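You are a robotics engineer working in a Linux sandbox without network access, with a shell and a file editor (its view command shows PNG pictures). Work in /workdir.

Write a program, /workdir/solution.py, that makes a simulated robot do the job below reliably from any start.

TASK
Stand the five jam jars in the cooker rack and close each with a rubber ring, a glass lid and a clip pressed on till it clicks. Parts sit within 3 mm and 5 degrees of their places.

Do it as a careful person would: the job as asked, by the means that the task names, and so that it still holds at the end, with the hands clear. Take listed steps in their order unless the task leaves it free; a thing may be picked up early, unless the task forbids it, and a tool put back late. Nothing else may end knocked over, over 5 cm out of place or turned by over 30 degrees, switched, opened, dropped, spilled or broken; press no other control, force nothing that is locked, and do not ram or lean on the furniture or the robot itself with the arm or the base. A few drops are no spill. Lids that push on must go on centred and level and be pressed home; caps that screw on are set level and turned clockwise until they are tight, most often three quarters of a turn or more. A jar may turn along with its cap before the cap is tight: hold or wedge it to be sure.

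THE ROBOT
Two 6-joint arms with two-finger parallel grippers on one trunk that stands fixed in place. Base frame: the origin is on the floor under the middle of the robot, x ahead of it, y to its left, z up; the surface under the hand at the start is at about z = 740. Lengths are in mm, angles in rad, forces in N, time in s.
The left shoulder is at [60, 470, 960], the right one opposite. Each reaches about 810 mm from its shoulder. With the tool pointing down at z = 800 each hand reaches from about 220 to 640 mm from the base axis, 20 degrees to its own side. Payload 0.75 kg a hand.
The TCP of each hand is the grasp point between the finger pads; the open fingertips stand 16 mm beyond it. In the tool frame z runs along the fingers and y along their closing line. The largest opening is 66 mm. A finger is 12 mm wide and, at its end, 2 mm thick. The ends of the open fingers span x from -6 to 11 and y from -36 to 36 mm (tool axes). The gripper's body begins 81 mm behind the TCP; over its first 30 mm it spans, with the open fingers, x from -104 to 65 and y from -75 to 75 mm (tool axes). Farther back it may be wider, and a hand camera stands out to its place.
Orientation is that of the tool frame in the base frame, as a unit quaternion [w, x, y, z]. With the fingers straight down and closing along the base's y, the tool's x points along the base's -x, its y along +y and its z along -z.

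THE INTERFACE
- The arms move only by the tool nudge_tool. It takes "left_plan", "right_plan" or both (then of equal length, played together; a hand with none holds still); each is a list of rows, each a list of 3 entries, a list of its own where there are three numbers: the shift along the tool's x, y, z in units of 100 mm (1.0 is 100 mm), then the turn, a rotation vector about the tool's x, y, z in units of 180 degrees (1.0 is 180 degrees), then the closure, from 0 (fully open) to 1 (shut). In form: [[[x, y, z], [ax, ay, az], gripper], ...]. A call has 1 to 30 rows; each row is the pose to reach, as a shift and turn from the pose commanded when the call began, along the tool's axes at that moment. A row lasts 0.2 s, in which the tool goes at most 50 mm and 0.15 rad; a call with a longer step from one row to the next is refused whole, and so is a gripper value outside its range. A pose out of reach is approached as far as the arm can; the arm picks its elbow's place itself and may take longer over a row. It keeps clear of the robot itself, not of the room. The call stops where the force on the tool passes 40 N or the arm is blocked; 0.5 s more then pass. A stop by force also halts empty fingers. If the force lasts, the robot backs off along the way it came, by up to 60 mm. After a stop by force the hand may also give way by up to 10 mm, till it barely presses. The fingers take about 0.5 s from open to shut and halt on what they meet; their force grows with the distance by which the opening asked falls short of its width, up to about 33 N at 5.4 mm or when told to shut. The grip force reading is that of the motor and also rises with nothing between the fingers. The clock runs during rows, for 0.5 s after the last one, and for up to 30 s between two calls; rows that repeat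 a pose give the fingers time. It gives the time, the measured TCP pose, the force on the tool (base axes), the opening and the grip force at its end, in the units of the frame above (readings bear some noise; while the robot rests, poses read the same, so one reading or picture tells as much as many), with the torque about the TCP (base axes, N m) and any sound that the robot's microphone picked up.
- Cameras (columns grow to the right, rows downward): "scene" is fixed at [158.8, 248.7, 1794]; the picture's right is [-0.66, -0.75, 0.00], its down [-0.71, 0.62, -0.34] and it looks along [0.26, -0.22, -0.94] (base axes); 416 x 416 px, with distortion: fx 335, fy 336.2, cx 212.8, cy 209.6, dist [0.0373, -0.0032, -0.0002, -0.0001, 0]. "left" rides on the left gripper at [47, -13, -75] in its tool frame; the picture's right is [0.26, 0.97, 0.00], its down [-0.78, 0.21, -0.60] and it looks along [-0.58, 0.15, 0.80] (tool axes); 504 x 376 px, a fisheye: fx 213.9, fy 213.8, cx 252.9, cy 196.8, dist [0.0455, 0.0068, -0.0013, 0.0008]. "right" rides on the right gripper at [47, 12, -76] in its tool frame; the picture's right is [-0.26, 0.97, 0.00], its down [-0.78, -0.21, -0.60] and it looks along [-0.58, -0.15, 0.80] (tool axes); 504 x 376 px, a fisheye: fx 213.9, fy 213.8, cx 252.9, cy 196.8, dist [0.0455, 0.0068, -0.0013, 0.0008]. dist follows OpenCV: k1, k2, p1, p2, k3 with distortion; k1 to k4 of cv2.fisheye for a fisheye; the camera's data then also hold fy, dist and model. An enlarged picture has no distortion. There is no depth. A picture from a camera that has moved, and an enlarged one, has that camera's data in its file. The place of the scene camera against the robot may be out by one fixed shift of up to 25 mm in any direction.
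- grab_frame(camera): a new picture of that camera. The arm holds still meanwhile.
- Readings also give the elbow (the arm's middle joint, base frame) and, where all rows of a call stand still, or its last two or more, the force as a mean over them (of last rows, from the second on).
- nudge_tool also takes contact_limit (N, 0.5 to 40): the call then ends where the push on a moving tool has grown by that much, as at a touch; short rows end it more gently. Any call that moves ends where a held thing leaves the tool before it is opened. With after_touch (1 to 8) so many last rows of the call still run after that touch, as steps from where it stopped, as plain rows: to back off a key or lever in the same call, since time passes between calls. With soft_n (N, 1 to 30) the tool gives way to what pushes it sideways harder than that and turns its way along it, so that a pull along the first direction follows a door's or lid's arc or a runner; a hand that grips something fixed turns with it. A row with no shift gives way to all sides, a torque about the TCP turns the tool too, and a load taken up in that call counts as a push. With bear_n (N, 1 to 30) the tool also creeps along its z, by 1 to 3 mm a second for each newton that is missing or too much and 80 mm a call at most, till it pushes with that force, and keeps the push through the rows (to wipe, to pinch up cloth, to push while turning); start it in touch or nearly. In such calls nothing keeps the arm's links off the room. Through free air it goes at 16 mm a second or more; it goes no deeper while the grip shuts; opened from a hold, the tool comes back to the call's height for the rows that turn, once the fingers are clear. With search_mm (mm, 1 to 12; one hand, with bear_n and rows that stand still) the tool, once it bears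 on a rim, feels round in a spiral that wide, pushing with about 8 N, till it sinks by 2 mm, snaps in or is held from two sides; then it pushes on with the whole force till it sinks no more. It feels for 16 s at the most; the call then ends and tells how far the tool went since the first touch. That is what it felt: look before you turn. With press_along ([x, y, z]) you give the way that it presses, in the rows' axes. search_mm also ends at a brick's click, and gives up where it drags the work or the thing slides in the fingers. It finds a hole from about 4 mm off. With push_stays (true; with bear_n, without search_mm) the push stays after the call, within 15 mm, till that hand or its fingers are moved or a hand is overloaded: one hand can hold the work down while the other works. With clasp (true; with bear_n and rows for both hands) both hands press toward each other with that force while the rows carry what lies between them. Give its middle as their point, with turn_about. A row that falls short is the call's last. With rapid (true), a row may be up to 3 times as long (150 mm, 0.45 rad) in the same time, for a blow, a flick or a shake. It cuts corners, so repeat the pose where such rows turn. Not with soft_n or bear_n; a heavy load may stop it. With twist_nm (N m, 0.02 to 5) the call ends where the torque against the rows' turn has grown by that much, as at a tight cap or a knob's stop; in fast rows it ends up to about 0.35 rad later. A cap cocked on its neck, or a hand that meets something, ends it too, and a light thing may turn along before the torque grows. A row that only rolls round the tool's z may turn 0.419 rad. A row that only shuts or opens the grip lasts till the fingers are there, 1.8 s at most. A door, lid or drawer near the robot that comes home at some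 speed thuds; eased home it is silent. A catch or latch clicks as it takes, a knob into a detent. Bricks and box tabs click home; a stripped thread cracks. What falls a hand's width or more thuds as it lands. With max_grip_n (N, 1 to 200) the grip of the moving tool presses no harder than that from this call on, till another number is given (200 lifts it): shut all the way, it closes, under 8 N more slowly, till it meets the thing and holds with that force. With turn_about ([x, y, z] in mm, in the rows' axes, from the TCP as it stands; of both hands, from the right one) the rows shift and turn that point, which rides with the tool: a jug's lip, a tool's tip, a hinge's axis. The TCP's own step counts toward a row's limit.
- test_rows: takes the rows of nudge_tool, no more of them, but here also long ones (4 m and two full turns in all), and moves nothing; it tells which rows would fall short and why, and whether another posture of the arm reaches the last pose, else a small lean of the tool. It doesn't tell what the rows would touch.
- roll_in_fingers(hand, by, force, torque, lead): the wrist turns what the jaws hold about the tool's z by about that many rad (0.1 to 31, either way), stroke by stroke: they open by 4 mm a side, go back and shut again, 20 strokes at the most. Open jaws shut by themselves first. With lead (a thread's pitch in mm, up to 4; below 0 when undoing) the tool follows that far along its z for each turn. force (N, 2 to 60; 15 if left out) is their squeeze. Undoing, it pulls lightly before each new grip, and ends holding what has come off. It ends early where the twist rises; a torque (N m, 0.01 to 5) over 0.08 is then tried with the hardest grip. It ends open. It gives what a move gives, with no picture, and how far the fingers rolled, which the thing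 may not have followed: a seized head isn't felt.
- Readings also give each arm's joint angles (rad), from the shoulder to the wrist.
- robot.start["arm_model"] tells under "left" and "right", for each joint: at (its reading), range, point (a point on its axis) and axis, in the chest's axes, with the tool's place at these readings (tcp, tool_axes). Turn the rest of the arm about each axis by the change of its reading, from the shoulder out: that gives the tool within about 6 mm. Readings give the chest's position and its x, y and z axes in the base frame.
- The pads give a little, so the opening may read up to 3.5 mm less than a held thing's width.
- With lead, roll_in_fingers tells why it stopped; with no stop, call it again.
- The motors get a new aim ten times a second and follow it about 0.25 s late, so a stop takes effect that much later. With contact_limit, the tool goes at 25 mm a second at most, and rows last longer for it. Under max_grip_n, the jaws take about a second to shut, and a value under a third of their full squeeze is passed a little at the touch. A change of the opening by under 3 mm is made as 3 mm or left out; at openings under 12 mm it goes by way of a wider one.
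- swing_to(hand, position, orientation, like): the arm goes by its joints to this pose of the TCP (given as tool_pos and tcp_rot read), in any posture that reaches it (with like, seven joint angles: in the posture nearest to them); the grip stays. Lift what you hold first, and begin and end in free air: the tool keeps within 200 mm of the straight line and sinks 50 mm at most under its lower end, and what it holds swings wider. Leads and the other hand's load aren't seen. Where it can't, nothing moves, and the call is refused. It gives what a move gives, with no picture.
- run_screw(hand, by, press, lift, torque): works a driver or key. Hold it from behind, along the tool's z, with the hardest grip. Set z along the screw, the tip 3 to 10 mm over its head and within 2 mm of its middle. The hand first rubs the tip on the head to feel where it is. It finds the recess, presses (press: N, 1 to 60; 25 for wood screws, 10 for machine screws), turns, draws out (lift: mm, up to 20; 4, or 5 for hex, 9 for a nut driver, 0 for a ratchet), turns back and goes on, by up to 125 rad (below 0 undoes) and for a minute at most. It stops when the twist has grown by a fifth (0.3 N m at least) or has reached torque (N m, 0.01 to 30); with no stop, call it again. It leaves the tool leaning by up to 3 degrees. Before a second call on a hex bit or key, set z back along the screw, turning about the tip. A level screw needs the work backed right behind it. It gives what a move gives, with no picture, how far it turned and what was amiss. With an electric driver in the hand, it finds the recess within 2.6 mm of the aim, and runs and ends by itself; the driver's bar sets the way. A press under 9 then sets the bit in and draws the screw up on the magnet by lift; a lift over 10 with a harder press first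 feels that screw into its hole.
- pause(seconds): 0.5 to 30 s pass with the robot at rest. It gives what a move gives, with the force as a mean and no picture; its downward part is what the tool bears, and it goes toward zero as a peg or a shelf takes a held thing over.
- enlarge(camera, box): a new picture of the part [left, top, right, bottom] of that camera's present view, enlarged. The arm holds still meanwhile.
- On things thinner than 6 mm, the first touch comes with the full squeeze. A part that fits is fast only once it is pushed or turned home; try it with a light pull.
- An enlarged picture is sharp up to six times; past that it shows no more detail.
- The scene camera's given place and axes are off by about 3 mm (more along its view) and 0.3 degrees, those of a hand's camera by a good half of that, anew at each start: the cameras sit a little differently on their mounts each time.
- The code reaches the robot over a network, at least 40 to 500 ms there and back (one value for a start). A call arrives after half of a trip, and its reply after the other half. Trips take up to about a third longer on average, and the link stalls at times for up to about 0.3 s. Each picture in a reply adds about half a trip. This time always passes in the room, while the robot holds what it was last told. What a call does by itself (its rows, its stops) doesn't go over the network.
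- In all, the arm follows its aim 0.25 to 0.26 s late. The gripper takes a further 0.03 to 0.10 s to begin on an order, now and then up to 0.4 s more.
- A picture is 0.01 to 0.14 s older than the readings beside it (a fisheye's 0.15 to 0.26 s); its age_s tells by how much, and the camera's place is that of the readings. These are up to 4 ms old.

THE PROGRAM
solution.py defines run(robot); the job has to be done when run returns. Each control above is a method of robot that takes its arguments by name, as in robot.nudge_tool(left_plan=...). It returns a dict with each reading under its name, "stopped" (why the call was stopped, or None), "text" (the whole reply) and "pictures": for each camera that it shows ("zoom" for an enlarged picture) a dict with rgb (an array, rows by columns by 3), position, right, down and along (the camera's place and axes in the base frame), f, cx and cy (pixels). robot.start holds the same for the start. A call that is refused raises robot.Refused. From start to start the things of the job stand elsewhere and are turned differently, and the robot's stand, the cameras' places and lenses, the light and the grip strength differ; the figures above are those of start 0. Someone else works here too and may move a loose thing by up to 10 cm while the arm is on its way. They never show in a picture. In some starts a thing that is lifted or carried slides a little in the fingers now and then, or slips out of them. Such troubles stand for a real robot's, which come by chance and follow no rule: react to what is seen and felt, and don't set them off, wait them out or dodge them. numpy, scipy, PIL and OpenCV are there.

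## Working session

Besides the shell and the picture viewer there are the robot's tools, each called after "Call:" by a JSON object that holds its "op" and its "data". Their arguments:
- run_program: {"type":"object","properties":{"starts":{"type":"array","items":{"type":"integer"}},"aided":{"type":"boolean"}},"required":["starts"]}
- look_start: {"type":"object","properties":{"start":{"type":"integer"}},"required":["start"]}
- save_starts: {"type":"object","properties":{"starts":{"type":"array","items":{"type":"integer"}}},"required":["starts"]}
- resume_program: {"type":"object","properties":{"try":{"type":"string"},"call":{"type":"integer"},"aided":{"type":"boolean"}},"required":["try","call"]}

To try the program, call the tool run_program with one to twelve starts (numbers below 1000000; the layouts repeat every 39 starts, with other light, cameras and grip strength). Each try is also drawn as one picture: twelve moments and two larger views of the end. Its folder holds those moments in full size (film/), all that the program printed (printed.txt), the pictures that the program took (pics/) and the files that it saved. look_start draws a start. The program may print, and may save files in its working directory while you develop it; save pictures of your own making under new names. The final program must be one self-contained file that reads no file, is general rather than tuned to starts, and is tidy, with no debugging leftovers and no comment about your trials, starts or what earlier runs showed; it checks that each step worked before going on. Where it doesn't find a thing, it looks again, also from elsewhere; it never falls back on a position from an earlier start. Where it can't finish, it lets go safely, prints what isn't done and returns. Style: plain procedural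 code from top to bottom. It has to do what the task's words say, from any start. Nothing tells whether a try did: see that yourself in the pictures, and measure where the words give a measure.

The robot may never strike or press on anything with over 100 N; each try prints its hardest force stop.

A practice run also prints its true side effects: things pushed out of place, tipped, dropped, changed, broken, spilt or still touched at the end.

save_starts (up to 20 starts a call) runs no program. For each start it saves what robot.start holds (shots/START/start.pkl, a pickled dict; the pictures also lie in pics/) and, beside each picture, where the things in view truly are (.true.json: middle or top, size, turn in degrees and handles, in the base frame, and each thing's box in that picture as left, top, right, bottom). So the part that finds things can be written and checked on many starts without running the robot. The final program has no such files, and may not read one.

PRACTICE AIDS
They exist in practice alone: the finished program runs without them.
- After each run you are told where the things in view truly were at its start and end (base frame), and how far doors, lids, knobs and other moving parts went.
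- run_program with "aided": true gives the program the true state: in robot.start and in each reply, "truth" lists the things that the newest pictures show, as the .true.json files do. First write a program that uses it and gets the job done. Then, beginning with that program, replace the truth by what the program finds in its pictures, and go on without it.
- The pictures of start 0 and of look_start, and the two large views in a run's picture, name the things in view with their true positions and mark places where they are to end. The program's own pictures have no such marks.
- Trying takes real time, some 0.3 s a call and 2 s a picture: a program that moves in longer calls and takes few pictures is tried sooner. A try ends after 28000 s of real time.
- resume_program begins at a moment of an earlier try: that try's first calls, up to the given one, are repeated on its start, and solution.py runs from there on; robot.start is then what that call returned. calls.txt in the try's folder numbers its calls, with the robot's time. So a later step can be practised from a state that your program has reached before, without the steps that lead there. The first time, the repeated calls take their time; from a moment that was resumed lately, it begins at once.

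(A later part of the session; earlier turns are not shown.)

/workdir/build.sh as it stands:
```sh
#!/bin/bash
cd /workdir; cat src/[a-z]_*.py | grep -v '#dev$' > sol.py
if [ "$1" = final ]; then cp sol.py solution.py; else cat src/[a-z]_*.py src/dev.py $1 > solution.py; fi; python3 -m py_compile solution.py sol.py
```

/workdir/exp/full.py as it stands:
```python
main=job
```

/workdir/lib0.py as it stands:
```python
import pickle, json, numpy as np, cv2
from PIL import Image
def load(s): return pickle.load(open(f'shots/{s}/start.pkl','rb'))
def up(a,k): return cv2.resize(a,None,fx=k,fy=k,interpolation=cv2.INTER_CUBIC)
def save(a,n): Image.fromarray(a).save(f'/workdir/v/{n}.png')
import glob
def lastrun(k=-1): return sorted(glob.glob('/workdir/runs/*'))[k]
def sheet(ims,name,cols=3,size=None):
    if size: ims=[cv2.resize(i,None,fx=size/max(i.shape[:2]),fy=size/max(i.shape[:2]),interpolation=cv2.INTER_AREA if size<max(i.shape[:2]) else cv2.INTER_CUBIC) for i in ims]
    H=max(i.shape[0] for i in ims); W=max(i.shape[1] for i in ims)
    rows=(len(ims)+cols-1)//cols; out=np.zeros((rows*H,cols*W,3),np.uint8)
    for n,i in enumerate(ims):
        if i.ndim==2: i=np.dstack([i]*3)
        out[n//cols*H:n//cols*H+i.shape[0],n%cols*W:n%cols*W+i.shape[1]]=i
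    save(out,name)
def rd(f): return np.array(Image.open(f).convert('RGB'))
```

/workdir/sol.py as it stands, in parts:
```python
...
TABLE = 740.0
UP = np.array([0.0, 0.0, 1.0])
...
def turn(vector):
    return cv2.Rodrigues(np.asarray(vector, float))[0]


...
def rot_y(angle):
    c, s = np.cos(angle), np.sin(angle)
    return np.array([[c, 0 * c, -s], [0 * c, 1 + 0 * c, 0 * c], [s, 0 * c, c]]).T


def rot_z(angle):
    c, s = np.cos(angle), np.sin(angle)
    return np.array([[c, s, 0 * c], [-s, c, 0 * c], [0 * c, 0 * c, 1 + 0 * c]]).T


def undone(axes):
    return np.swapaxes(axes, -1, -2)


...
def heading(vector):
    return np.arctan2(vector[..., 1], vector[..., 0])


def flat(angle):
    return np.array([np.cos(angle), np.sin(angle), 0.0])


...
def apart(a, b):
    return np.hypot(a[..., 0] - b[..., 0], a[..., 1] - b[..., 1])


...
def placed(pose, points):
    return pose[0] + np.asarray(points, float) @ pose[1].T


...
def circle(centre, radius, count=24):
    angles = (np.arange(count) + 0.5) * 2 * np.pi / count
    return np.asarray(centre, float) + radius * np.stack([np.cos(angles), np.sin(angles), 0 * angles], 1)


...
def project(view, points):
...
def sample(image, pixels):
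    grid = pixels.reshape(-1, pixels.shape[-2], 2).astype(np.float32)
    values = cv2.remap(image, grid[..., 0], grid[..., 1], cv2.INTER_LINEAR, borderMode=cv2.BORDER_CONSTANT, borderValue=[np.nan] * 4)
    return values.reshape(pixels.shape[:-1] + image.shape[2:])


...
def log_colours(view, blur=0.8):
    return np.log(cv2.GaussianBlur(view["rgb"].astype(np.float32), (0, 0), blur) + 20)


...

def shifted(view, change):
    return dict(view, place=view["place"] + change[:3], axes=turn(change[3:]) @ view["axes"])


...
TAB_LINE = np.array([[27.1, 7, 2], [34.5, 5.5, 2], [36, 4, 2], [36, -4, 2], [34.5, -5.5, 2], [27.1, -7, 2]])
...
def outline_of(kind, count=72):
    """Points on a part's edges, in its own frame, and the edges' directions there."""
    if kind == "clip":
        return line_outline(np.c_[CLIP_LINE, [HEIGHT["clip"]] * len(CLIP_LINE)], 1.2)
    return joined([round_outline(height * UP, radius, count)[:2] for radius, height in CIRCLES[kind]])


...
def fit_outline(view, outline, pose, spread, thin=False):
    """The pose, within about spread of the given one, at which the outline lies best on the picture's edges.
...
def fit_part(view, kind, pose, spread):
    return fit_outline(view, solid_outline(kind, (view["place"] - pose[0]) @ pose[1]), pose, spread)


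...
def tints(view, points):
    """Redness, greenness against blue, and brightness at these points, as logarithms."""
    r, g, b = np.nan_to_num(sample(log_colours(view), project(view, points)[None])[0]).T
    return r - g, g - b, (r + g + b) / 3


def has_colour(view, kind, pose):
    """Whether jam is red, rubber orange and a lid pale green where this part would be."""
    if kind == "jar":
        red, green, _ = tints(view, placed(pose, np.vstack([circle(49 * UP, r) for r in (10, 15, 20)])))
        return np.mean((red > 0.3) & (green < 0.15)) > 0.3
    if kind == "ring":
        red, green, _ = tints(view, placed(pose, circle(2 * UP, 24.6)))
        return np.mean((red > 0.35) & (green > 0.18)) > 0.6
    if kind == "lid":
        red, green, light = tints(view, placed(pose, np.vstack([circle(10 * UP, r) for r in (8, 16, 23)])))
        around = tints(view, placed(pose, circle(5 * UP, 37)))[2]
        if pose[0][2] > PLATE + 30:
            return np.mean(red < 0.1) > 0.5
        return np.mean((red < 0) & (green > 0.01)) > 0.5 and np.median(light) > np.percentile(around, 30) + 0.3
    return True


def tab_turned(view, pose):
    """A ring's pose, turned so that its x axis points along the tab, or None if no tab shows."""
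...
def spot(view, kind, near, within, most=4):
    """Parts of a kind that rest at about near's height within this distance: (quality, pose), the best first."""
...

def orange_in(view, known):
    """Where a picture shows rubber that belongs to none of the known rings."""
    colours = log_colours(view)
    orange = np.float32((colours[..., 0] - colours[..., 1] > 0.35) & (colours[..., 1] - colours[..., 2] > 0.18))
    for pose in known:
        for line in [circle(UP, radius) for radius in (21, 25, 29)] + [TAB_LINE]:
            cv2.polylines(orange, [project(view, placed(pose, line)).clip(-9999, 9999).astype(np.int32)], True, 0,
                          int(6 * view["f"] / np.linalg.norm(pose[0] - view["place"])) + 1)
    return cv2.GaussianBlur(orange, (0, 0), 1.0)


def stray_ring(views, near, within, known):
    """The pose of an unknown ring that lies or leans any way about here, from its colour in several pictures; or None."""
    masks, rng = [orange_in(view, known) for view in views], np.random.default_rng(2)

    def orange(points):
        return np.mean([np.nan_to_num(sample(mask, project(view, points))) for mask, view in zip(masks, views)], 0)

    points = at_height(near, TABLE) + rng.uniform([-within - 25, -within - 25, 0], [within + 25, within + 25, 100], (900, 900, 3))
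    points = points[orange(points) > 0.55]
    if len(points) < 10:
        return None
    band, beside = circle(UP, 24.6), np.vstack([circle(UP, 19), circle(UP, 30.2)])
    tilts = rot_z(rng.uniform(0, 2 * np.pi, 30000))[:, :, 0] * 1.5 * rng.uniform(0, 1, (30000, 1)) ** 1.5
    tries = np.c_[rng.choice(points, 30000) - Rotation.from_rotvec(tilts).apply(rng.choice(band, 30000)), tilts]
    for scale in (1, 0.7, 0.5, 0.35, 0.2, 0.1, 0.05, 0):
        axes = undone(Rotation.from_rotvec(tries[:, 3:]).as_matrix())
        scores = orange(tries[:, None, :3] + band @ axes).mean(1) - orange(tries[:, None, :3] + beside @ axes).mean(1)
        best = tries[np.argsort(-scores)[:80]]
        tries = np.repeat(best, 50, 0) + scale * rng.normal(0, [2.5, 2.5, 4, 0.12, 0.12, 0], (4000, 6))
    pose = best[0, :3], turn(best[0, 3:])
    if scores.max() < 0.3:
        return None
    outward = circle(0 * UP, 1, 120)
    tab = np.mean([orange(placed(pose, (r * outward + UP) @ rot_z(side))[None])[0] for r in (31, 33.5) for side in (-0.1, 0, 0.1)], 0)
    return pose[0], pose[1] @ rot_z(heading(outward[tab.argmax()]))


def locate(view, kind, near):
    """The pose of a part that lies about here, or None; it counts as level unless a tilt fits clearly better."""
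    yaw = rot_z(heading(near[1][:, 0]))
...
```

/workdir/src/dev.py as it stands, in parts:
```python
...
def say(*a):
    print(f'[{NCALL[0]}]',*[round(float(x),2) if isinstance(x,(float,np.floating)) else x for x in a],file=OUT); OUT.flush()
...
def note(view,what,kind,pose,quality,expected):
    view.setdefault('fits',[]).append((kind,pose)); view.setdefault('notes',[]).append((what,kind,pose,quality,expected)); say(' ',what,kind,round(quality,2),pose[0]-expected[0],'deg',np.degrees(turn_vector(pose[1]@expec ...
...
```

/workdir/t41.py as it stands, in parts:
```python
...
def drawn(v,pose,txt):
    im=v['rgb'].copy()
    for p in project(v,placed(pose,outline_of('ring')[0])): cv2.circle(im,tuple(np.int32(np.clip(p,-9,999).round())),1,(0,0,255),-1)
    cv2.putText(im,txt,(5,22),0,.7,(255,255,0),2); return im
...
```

View /workdir/v/a.png

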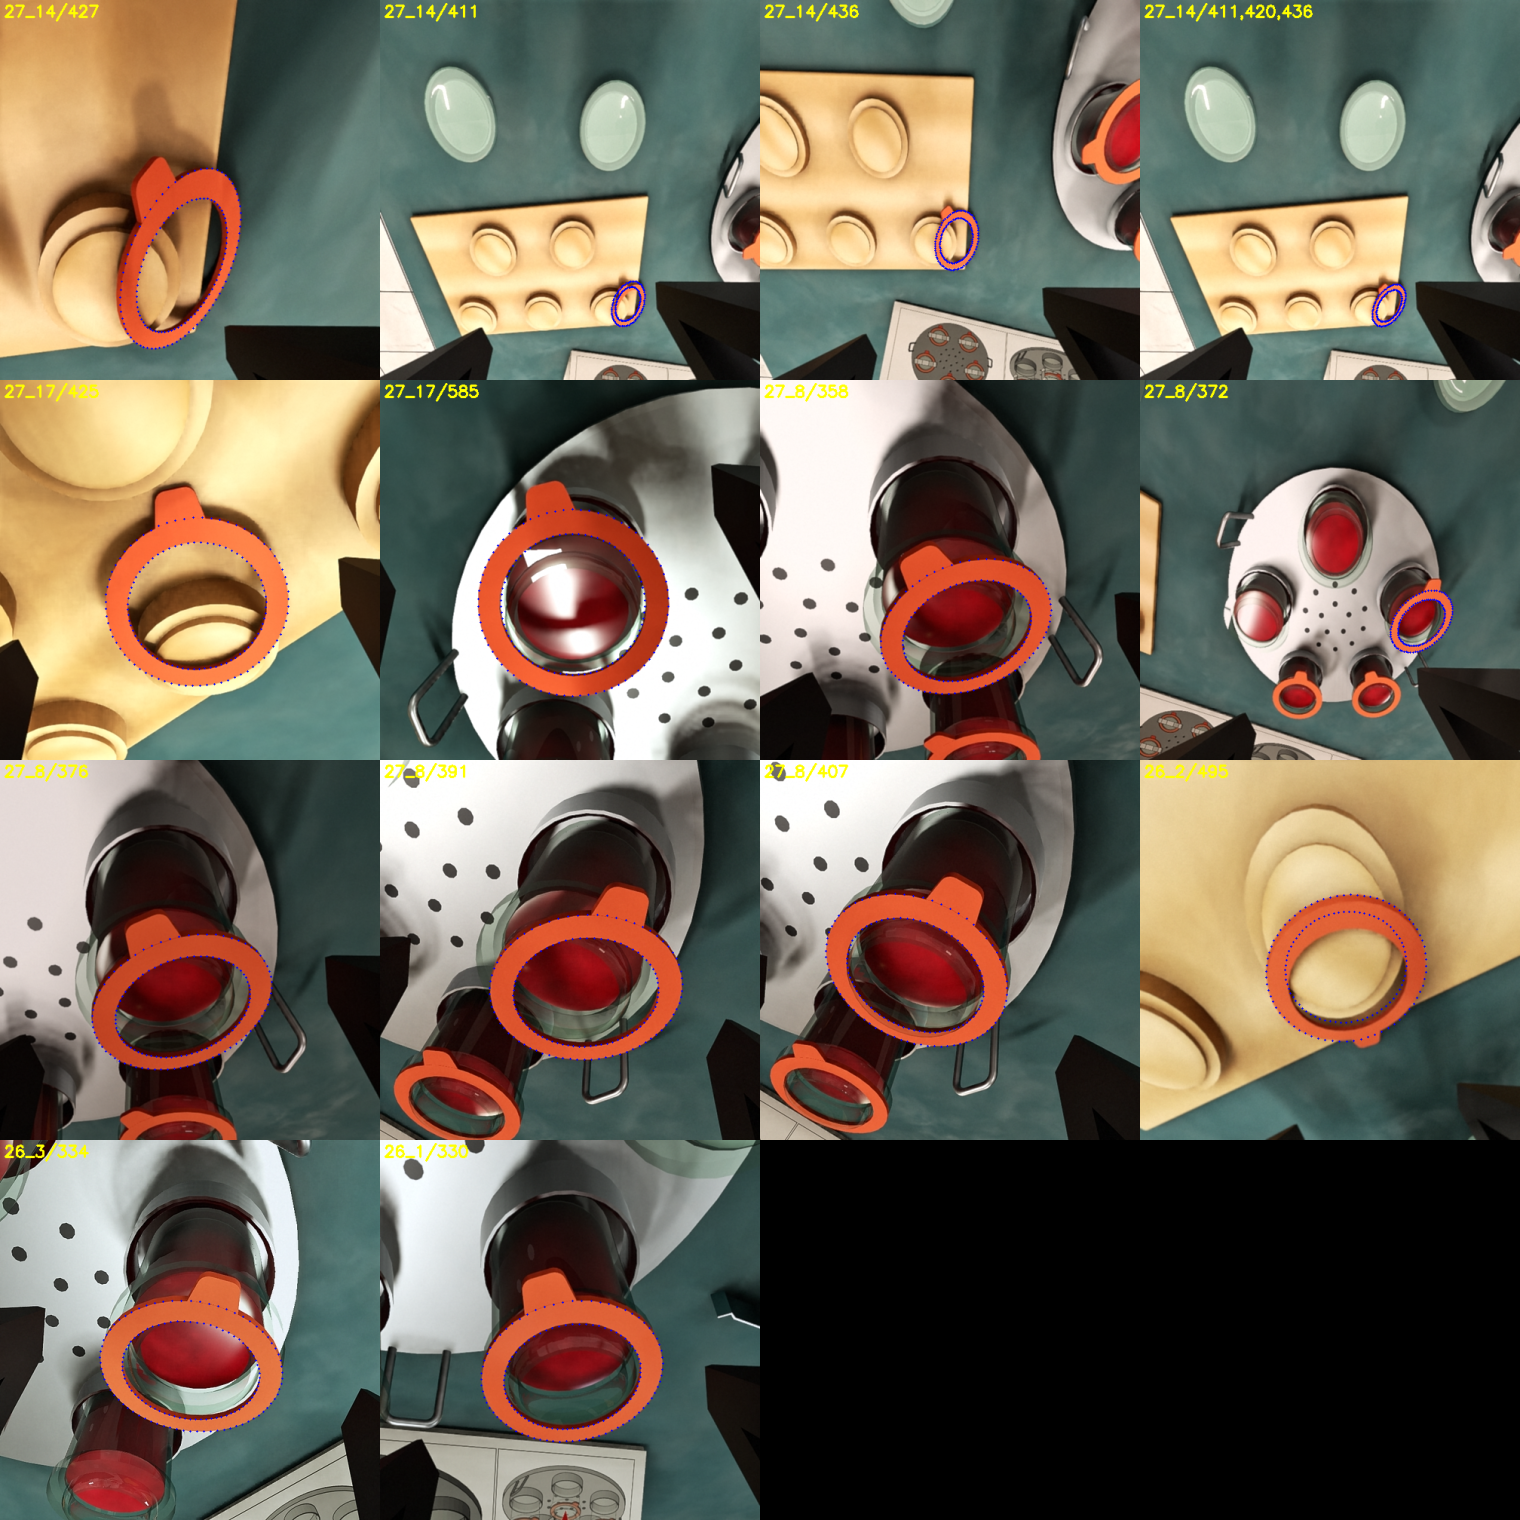

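```bash
cd /workdir && cp -r src src_old3 && python3 - <<'E'
import re
def sub(f,a,b):
    s=open(f).read(); assert s.count(a)==1,(f,a,s.count(a)); open(f,'w').write(s.replace(a,b))
f='src/c_parts.py'
s=open(f).read(); i=s.index('def orange_in(')
s=s[:i]+'''def orange_in(view, known):
    """Where a picture shows rubber that belongs to none of the known rings."""
    colours = log_colours(view)
    orange = np.float32((colours[..., 0] - colours[..., 1] > 0.35) & (colours[..., 1] - colours[..., 2] > 0.18))
    for pose in known:
        for line in [circle(UP, radius) for radius in (21, 25, 29)] + [TAB_LINE]:
            cv2.polylines(orange, [project(view, placed(pose, line)).clip(-9999, 9999).astype(np.int32)], True, 0,
                          int(6 * view["f"] / np.linalg.norm(pose[0] - view["place"])) + 1)
    return cv2.GaussianBlur(orange, (0, 0), 1.0)


def ring_by_colour(views, near, within, known=()):
    """The rough pose of a ring that lies or leans any way about here, and how well it covers the rubber in the pictures."""
    masks, rng = [orange_in(view, known) for view in views], np.random.default_rng(2)

    def orange(points):
        return np.mean([np.nan_to_num(sample(mask, project(view, points))) for mask, view in zip(masks, views)], 0)

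    def cover(tries, step):
        axes = undone(Rotation.from_rotvec(tries[:, 3:]).as_matrix())
        on, off = (orange(tries[:, None, :3] + np.vstack([circle(UP, 21.2 + s, 20), circle(UP, 28 - s, 21)]) @ axes) for s in (step, -step))
        return (on - off).mean(1) - 0.02 * np.maximum(apart(tries, near) - within, 0)

    points = near + rng.uniform(-1, 1, (600, 600, 3)) * [within + 25, within + 25, 50]
    points = points[(orange(points) > 0.6) & (points[..., 2] > TABLE - 5)]
    if len(points) < 10:
        return None, 0.0
    tilts = rot_z(rng.uniform(0, 2 * np.pi, 20000))[:, :, 0] * 1.5 * rng.uniform(0, 1, (20000, 1)) ** 1.5
    tries = np.c_[rng.choice(points, 20000) - Rotation.from_rotvec(tilts).apply(rng.choice(circle(UP, 24.6), 20000)), tilts]
    for step in (3.4, 3.4, 3.4, 2.7, 2, 1.5, 1.2, 1, 0.8):
        best = tries[np.argsort(-cover(tries, step))[:60]]
        across = rng.normal(0, 0.5, (3000, 1)) * (rng.choice(best, 3000) - rng.choice(best, 3000))
        tries = np.vstack([best, np.repeat(best, 50, 0) + across + step * rng.normal(0, [0.3, 0.3, 0.5, 0.02, 0.02, 0], (3000, 6))])
    return (best[0, :3], turn(best[0, 3:])), cover(best[:1], 3)[0]


def locate_ring(views, near, known=()):
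    """The pose of a ring within a finger's length of a pose, or None. A tilt looks much like its mirror image, so both are tried."""
    rough, cover = ring_by_colour(views, near[0], 25, known)
    if cover < 0.3:
        return None
    fits = []
    for view in views:
        ray = (view["place"] - rough[0]) / np.linalg.norm(view["place"] - rough[0])
        for normal in (rough[1][:, 2], 2 * (rough[1][:, 2] @ ray) * ray - rough[1][:, 2], UP):
            start = rough[0], rot_z(heading(normal)) @ rot_y(np.arctan(apart(normal, 0 * UP) / normal[2]))
            pose = fit_outline(view, outline_of("ring"), start, [3, 3, 3] + [0.1 * (normal is not UP)] * 2 + [0])[0]
            quality = np.mean([fit_outline(other, outline_of("ring"), pose, [1, 1, 1, 0, 0, 0])[1] for other in views])
            fits.append((quality + 0.05 * (normal is UP) + 0.1 * (pose[1][:, 2] @ near[1][:, 2] - 1), pose))
    quality, pose = max(fits, key=lambda fit: fit[0])
    note(views[0], "sight", "ring", pose, quality, (near[0], rot_z(heading(pose[1][:, 0])))); say("   cover", cover, "tilt", np.degrees(np.arccos(pose[1][2, 2])))  #dev
    if quality < 0.5:
        return None
    pose = pose[0], pose[1] @ rot_z(heading(near[1][:, 0] @ pose[1]))
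    return next(filter(None, (tab_turned(view, pose) for view in views)), pose)


def locate(view, kind, near):
    """The pose of a part that lies about here, or None; it counts as level unless a tilt fits clearly better."""
    if kind == "ring":
        return locate_ring([view], near)
    starts = [(near[0], rot_z(heading(near[1][:, 0])))] + [pose for _, pose in spot(view, kind, near[0], 22, 1)]
    pose, quality = max((fit_part(view, kind, start, [2.5, 2.5, 2, 0, 0, 0.05 * (kind == "clip")]) for start in starts), key=lambda fit: fit[1])
    for start in (pose, near) if near[1][2, 2] < 0.999 else (pose,):
        tilted, better = fit_part(view, kind, start, [4, 4, 4, 0.2, 0.2, 0])
        if better > quality + 0.1:
            pose, quality = tilted, better
    note(view, "sight", kind, pose, quality, (near[0], near[1] if kind == "clip" else np.eye(3)))  #dev
    if quality < (0.72 if kind == "clip" else 0.55) or not has_colour(view, kind, pose):
        return None
    return pose if kind == "clip" else (pose[0], pose[1] @ rot_z(heading(near[1][:, 0] @ pose[1])))
'''
open(f,'w').write(s)
E
./build.sh exp/full.py; cat > t42.py <<'E'
import pickle,time
from sol import *
np.set_printoptions(precision=1,suppress=True,linewidth=200)
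S=pickle.load(open('sights_ring.pkl','rb')); R=[]
for i,v in enumerate(S):
    v['fingers']=v['fingers'].astype(np.float32); t=time.time()
    p=locate(v,'ring',v['near']); t=time.time()-t
    if p is None: print(v['run'],v['call'],'NONE',round(v['quality'],2)); continue
    d=p[0]-v['pose'][0]; tl=[np.degrees(np.arccos(x[1][2,2].clip(-1,1))) for x in (p,v['pose'])]
    if np.linalg.norm(d)>.7 or abs(tl[0]-tl[1])>.5: print(v['run'],v['call'],round(v['quality'],2),d,np.array(tl),p[0],round(t,1))
E
OMP_NUM_THREADS=1 timeout 570 python3 t42.py
```

```text
026_start1 325 0.96 [-2.1 -0.9  2.8] [ 7.7 10.8] [557.2  -5.5 812.2] 0.5
026_start2 435 0.97 [ 0.5 -0.2 -0.8] [23.6 20.9] [ 468.5 -329.6  757.8] 0.5
026_start3 329 0.99 [-0.3  0.4  0.5] [8.5 7.9] [579.8 167.8 812.2] 0.6
026_start3 368 0.98 [-0.3  0.5  0.7] [10.1  9.9] [580.9 170.3 812.6] 0.6
026_start3 373 0.99 [-0.3  0.3  0.6] [10.3 10. ] [580.7 170.2 813. ] 0.5
026_start5 407 0.97 [-0.6 -0.   0.8] [6.9 6.7] [429.2  -2.3 811.5] 0.5
026_start7 338 0.99 [ 4.6 -0.6 -3.3] [1.7 0. ] [ 533.9 -256.2  755.4] 0.5
027_start14 414 NONE 0.95
027_start14 427 0.61 [ 0.1  2.6 10.6] [34.1 14.2] [ 605.  -206.6  755.8] 0.4
027_start14 432 0.54 [ 0.7  4.4 11.5] [34.  0.] [ 605.2 -206.6  755.8] 0.4
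027_start17 412 NONE 0.74
027_start17 425 0.65 [-4.1  2.9 -0.2] [19.5  0. ] [ 537.5 -353.5  759.1] 0.4
027_start17 445 0.67 [-4.9  3.6  0.4] [19.8  0. ] [ 537.4 -353.6  758.9] 0.4
027_start17 466 0.65 [-5.5  3.9  0.7] [19.6  0. ] [ 537.6 -353.5  759.3] 0.3
027_start17 487 0.66 [-5.3  3.9  0.6] [19.7  0. ] [ 537.6 -353.6  759.1] 0.4
027_start17 512 0.97 [ 0.  -0.   0.5] [18.2 17.4] [ 538.  -353.6  759.8] 0.4
027_start17 585 0.96 [0.  0.  0.1] [12.  12.7] [ 381.5 -111.2  810.9] 0.3
027_start8 358 0.72 [1.8 4.8 6.6] [9.5 0. ] [506.   34.9 811.6] 0.5
027_start8 372 0.95 [-1.4 -3.7  5.7] [8.7 0. ] [505.5  35.4 810.9] 0.4
027_start8 376 0.85 [-3.6 -1.5  4.3] [9.4 8.2] [505.5  35.  812. ] 0.4
027_start8 391 0.81 [-4.2 -1.7  4.8] [12.4 11.2] [501.4  39.2 811.5] 0.4
027_start9 320 0.97 [-0.4 -0.3  0.5] [5.6 5.2] [401.   80.7 810.3] 0.6
```

```bash
cd /workdir && cat > t43.py <<'E'
import pickle,time
from sol import *
from lib0 import *
from t41 import drawn
np.set_printoptions(precision=1,suppress=True,linewidth=200)
S=pickle.load(open('sights_ring.pkl','rb'))
v=[v for v in S if v['run']=='026_start7' and v['call']==338][0]; v['fingers']=v['fingers'].astype(np.float32)
r,c=ring_by_colour([v],v['near'][0],25); print(r[0],np.degrees(r[1][:2,2]),c,v['pose'][0])
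p=locate(v,'ring',v['near'])
sheet([drawn(v,r,'rough'),drawn(v,p,'new'),drawn(v,v['pose'],'old'),np.uint8(255*orange_in(v,[]))[...,None].repeat(3,2)],'a',4,400)
E
OMP_NUM_THREADS=1 timeout 570 python3 t43.py
```

```text
[ 537.  -258.3  754.4] [0.1 0.3] 0.8278899788856506 [ 529.3 -255.6  758.7]
```

View /workdir/v/a.png

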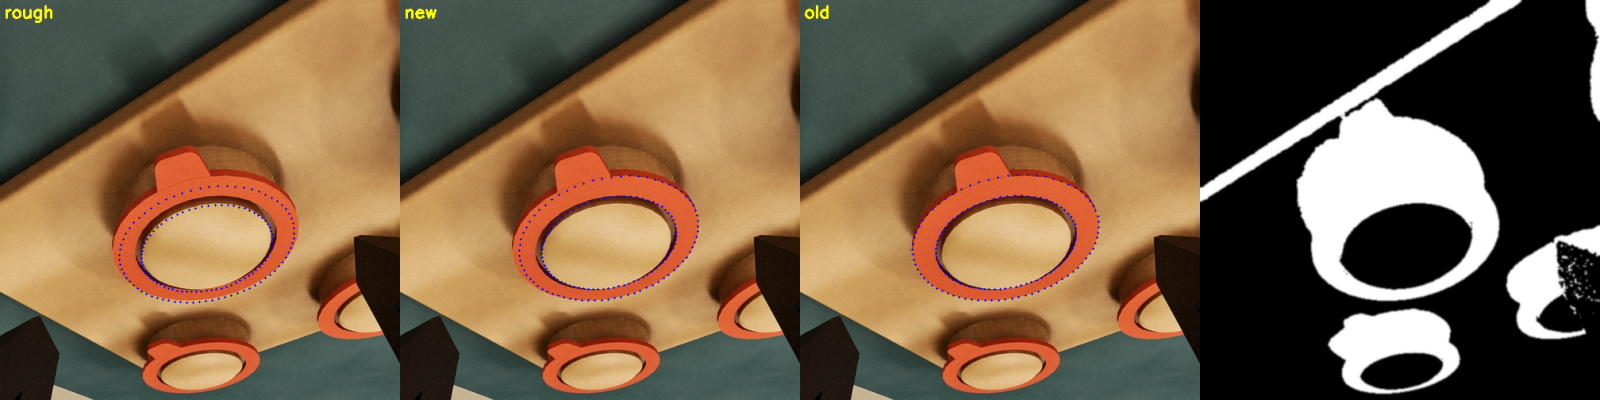

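```bash
cd /workdir && cat > t44.py <<'E'
import pickle
from sol import *
np.set_printoptions(precision=2,suppress=True,linewidth=200)
S=pickle.load(open('sights_ring.pkl','rb')); R=[];W=[]
for v in S:
    if v['quality']<.94: continue
    L=log_colours(v); pose=v['pose']; f=lambda P:sample(L,project(v,placed(pose,P))[None])[0]
    R.append(f(circle(2*UP,24.6)))
    if abs(pose[0][2]-760)<4:
        pose=pose[0],rot_z(heading(v['place']-pose[0]))
        W.append(f(np.array([r*flat(a)+z*UP for r,z in((28,-3),(28,-6),(28,-9),(33,-10),(38,-10)) for a in np.r_[np.arange(.6,1.1,.05),-np.arange(.6,1.1,.05)]])))
R,W=(np.vstack(x) for x in (R,W)); R,W=(x[np.isfinite(x).all(1)] for x in (R,W))
for lo in range(40,260,20):
    o=[]
    for X,p in ((R,[1,5,50]),(W,[50,90,97])):
        m=(np.exp(X[:,0])-20>=lo)&(np.exp(X[:,0])-20<lo+20); o+=[m.sum(),np.percentile(X[m,0]-X[m,1],p) if m.any() else None]
    print(lo,*o)
E
OMP_NUM_THREADS=1 timeout 570 python3 t44.py
```

```text
40 4 [0.06 0.06 0.1 ] 878 [0.43 0.49 0.53]
60 0 None 1125 [0.4  0.47 0.49]
80 0 None 1599 [0.38 0.44 0.47]
100 1 [0.02 0.02 0.02] 1269 [0.36 0.43 0.46]
120 1 [0.01 0.01 0.01] 864 [0.35 0.42 0.45]
140 3 [1.07 1.08 1.08] 677 [0.33 0.41 0.44]
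160 25 [0.6  0.62 0.99] 601 [0.27 0.35 0.41]
180 216 [0.51 0.68 0.78] 871 [0.2  0.3  0.33]
200 881 [0.51 0.56 0.76] 1446 [0.17 0.24 0.28]
220 2028 [0.48 0.51 0.72] 1178 [0.14 0.21 0.26]
240 2502 [0.42 0.49 0.62] 583 [0.12 0.18 0.22]
```

```bash
cd /workdir && cat > ed.py <<'E'
def sub(f,a,b):
    f='/workdir/src/'+f+'.py'; s=open(f).read(); assert s.count(a)==1,(f,a,s.count(a)); open(f,'w').write(s.replace(a,b))
def between(f,a,b,new):
    f='/workdir/src/'+f+'.py'; s=open(f).read(); i=s.index(a); j=s.index(b,i) if b else len(s); open(f,'w').write(s[:i]+new+s[j:])
E
python3 - <<'E'
from ed import *
sub('c_parts','''    colours = log_colours(view)
    orange = np.float32((colours[..., 0] - colours[..., 1] > 0.35) & (colours[..., 1] - colours[..., 2] > 0.18))
''','''    orange = np.float32(is_rubber(log_colours(view)))
''')
sub('c_parts','''        red, green, _ = tints(view, placed(pose, circle(2 * UP, 24.6)))
        return np.mean((red > 0.35) & (green > 0.18)) > 0.6
''','''        return is_rubber(sample(log_colours(view), project(view, placed(pose, circle(2 * UP, 24.6)))[None])).mean() > 0.6
''')
sub('a_core','''def shifted(view''','''def is_rubber(colours):
    """Orange, and more so the darker it is, since wood looks orange in the shade."""
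    return (1.16 * colours[..., 0] - colours[..., 1] > 1.26) & (colours[..., 1] - colours[..., 2] > 0.18)


def shifted(view''')
sub('c_parts','''        for normal in (rough[1][:, 2], 2 * (rough[1][:, 2] @ ray) * ray - rough[1][:, 2], UP):
            start = rough[0], rot_z(heading(normal)) @ rot_y(np.arctan(apart(normal, 0 * UP) / normal[2]))
''','''        mirrored = 2 * (rough[1][:, 2] @ ray) * ray - rough[1][:, 2]
        for place, normal in ((rough[0], rough[1][:, 2]), (rough[0], mirrored), (rough[0], UP), (near[0], UP)):
            start = place, rot_z(heading(normal)) @ rot_y(np.arctan(apart(normal, 0 * UP) / normal[2]))
''')
E
./build.sh exp/full.py; OMP_NUM_THREADS=1 timeout 570 python3 t42.py
```

```text
026_start1 325 0.96 [-2.1 -0.9  2.8] [ 7.7 10.8] [557.2  -5.5 812.2] 0.5
026_start2 435 0.97 [ 0.6 -0.2 -1.1] [24.6 20.9] [ 468.6 -329.6  757.5] 0.5
026_start3 329 0.99 [-0.3  0.4  0.5] [8.3 7.9] [579.9 167.8 812.1] 0.5
026_start5 407 0.97 [-0.5  0.   0.8] [7.  6.7] [429.3  -2.3 811.5] 0.6
027_start14 414 NONE 0.95
027_start14 427 0.61 [ 0.2  2.7 10.5] [34.  14.2] [ 605.1 -206.5  755.7] 0.5
027_start14 432 0.54 [ 0.7  4.5 11.4] [34.  0.] [ 605.2 -206.5  755.7] 0.5
027_start17 412 NONE 0.74
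027_start17 425 0.65 [-4.1  2.9 -0.3] [19.7  0. ] [ 537.6 -353.5  759. ] 0.5
027_start17 445 0.67 [-4.9  3.7  0.4] [19.8  0. ] [ 537.4 -353.5  758.9] 0.5
027_start17 466 0.65 [-5.4  3.8  0.5] [19.9  0. ] [ 537.7 -353.6  759.1] 0.5
027_start17 487 0.66 [-5.2  3.8  0.5] [19.7  0. ] [ 537.7 -353.7  758.9] 0.5
027_start17 512 0.97 [0.  0.  0.2] [18.  17.4] [ 538.1 -353.6  759.6] 0.5
027_start8 358 0.72 [1.4 4.8 6.9] [9.5 0. ] [505.7  34.9 812. ] 0.4
027_start8 372 0.95 [-1.5 -4.   6.1] [8.9 0. ] [505.5  35.1 811.3] 0.4
027_start8 376 0.85 [-3.8 -1.5  4.4] [9.5 8.2] [505.4  34.9 812.1] 0.5
027_start8 391 0.81 [-4.2 -1.7  4.8] [12.3 11.2] [501.4  39.2 811.6] 0.4
```

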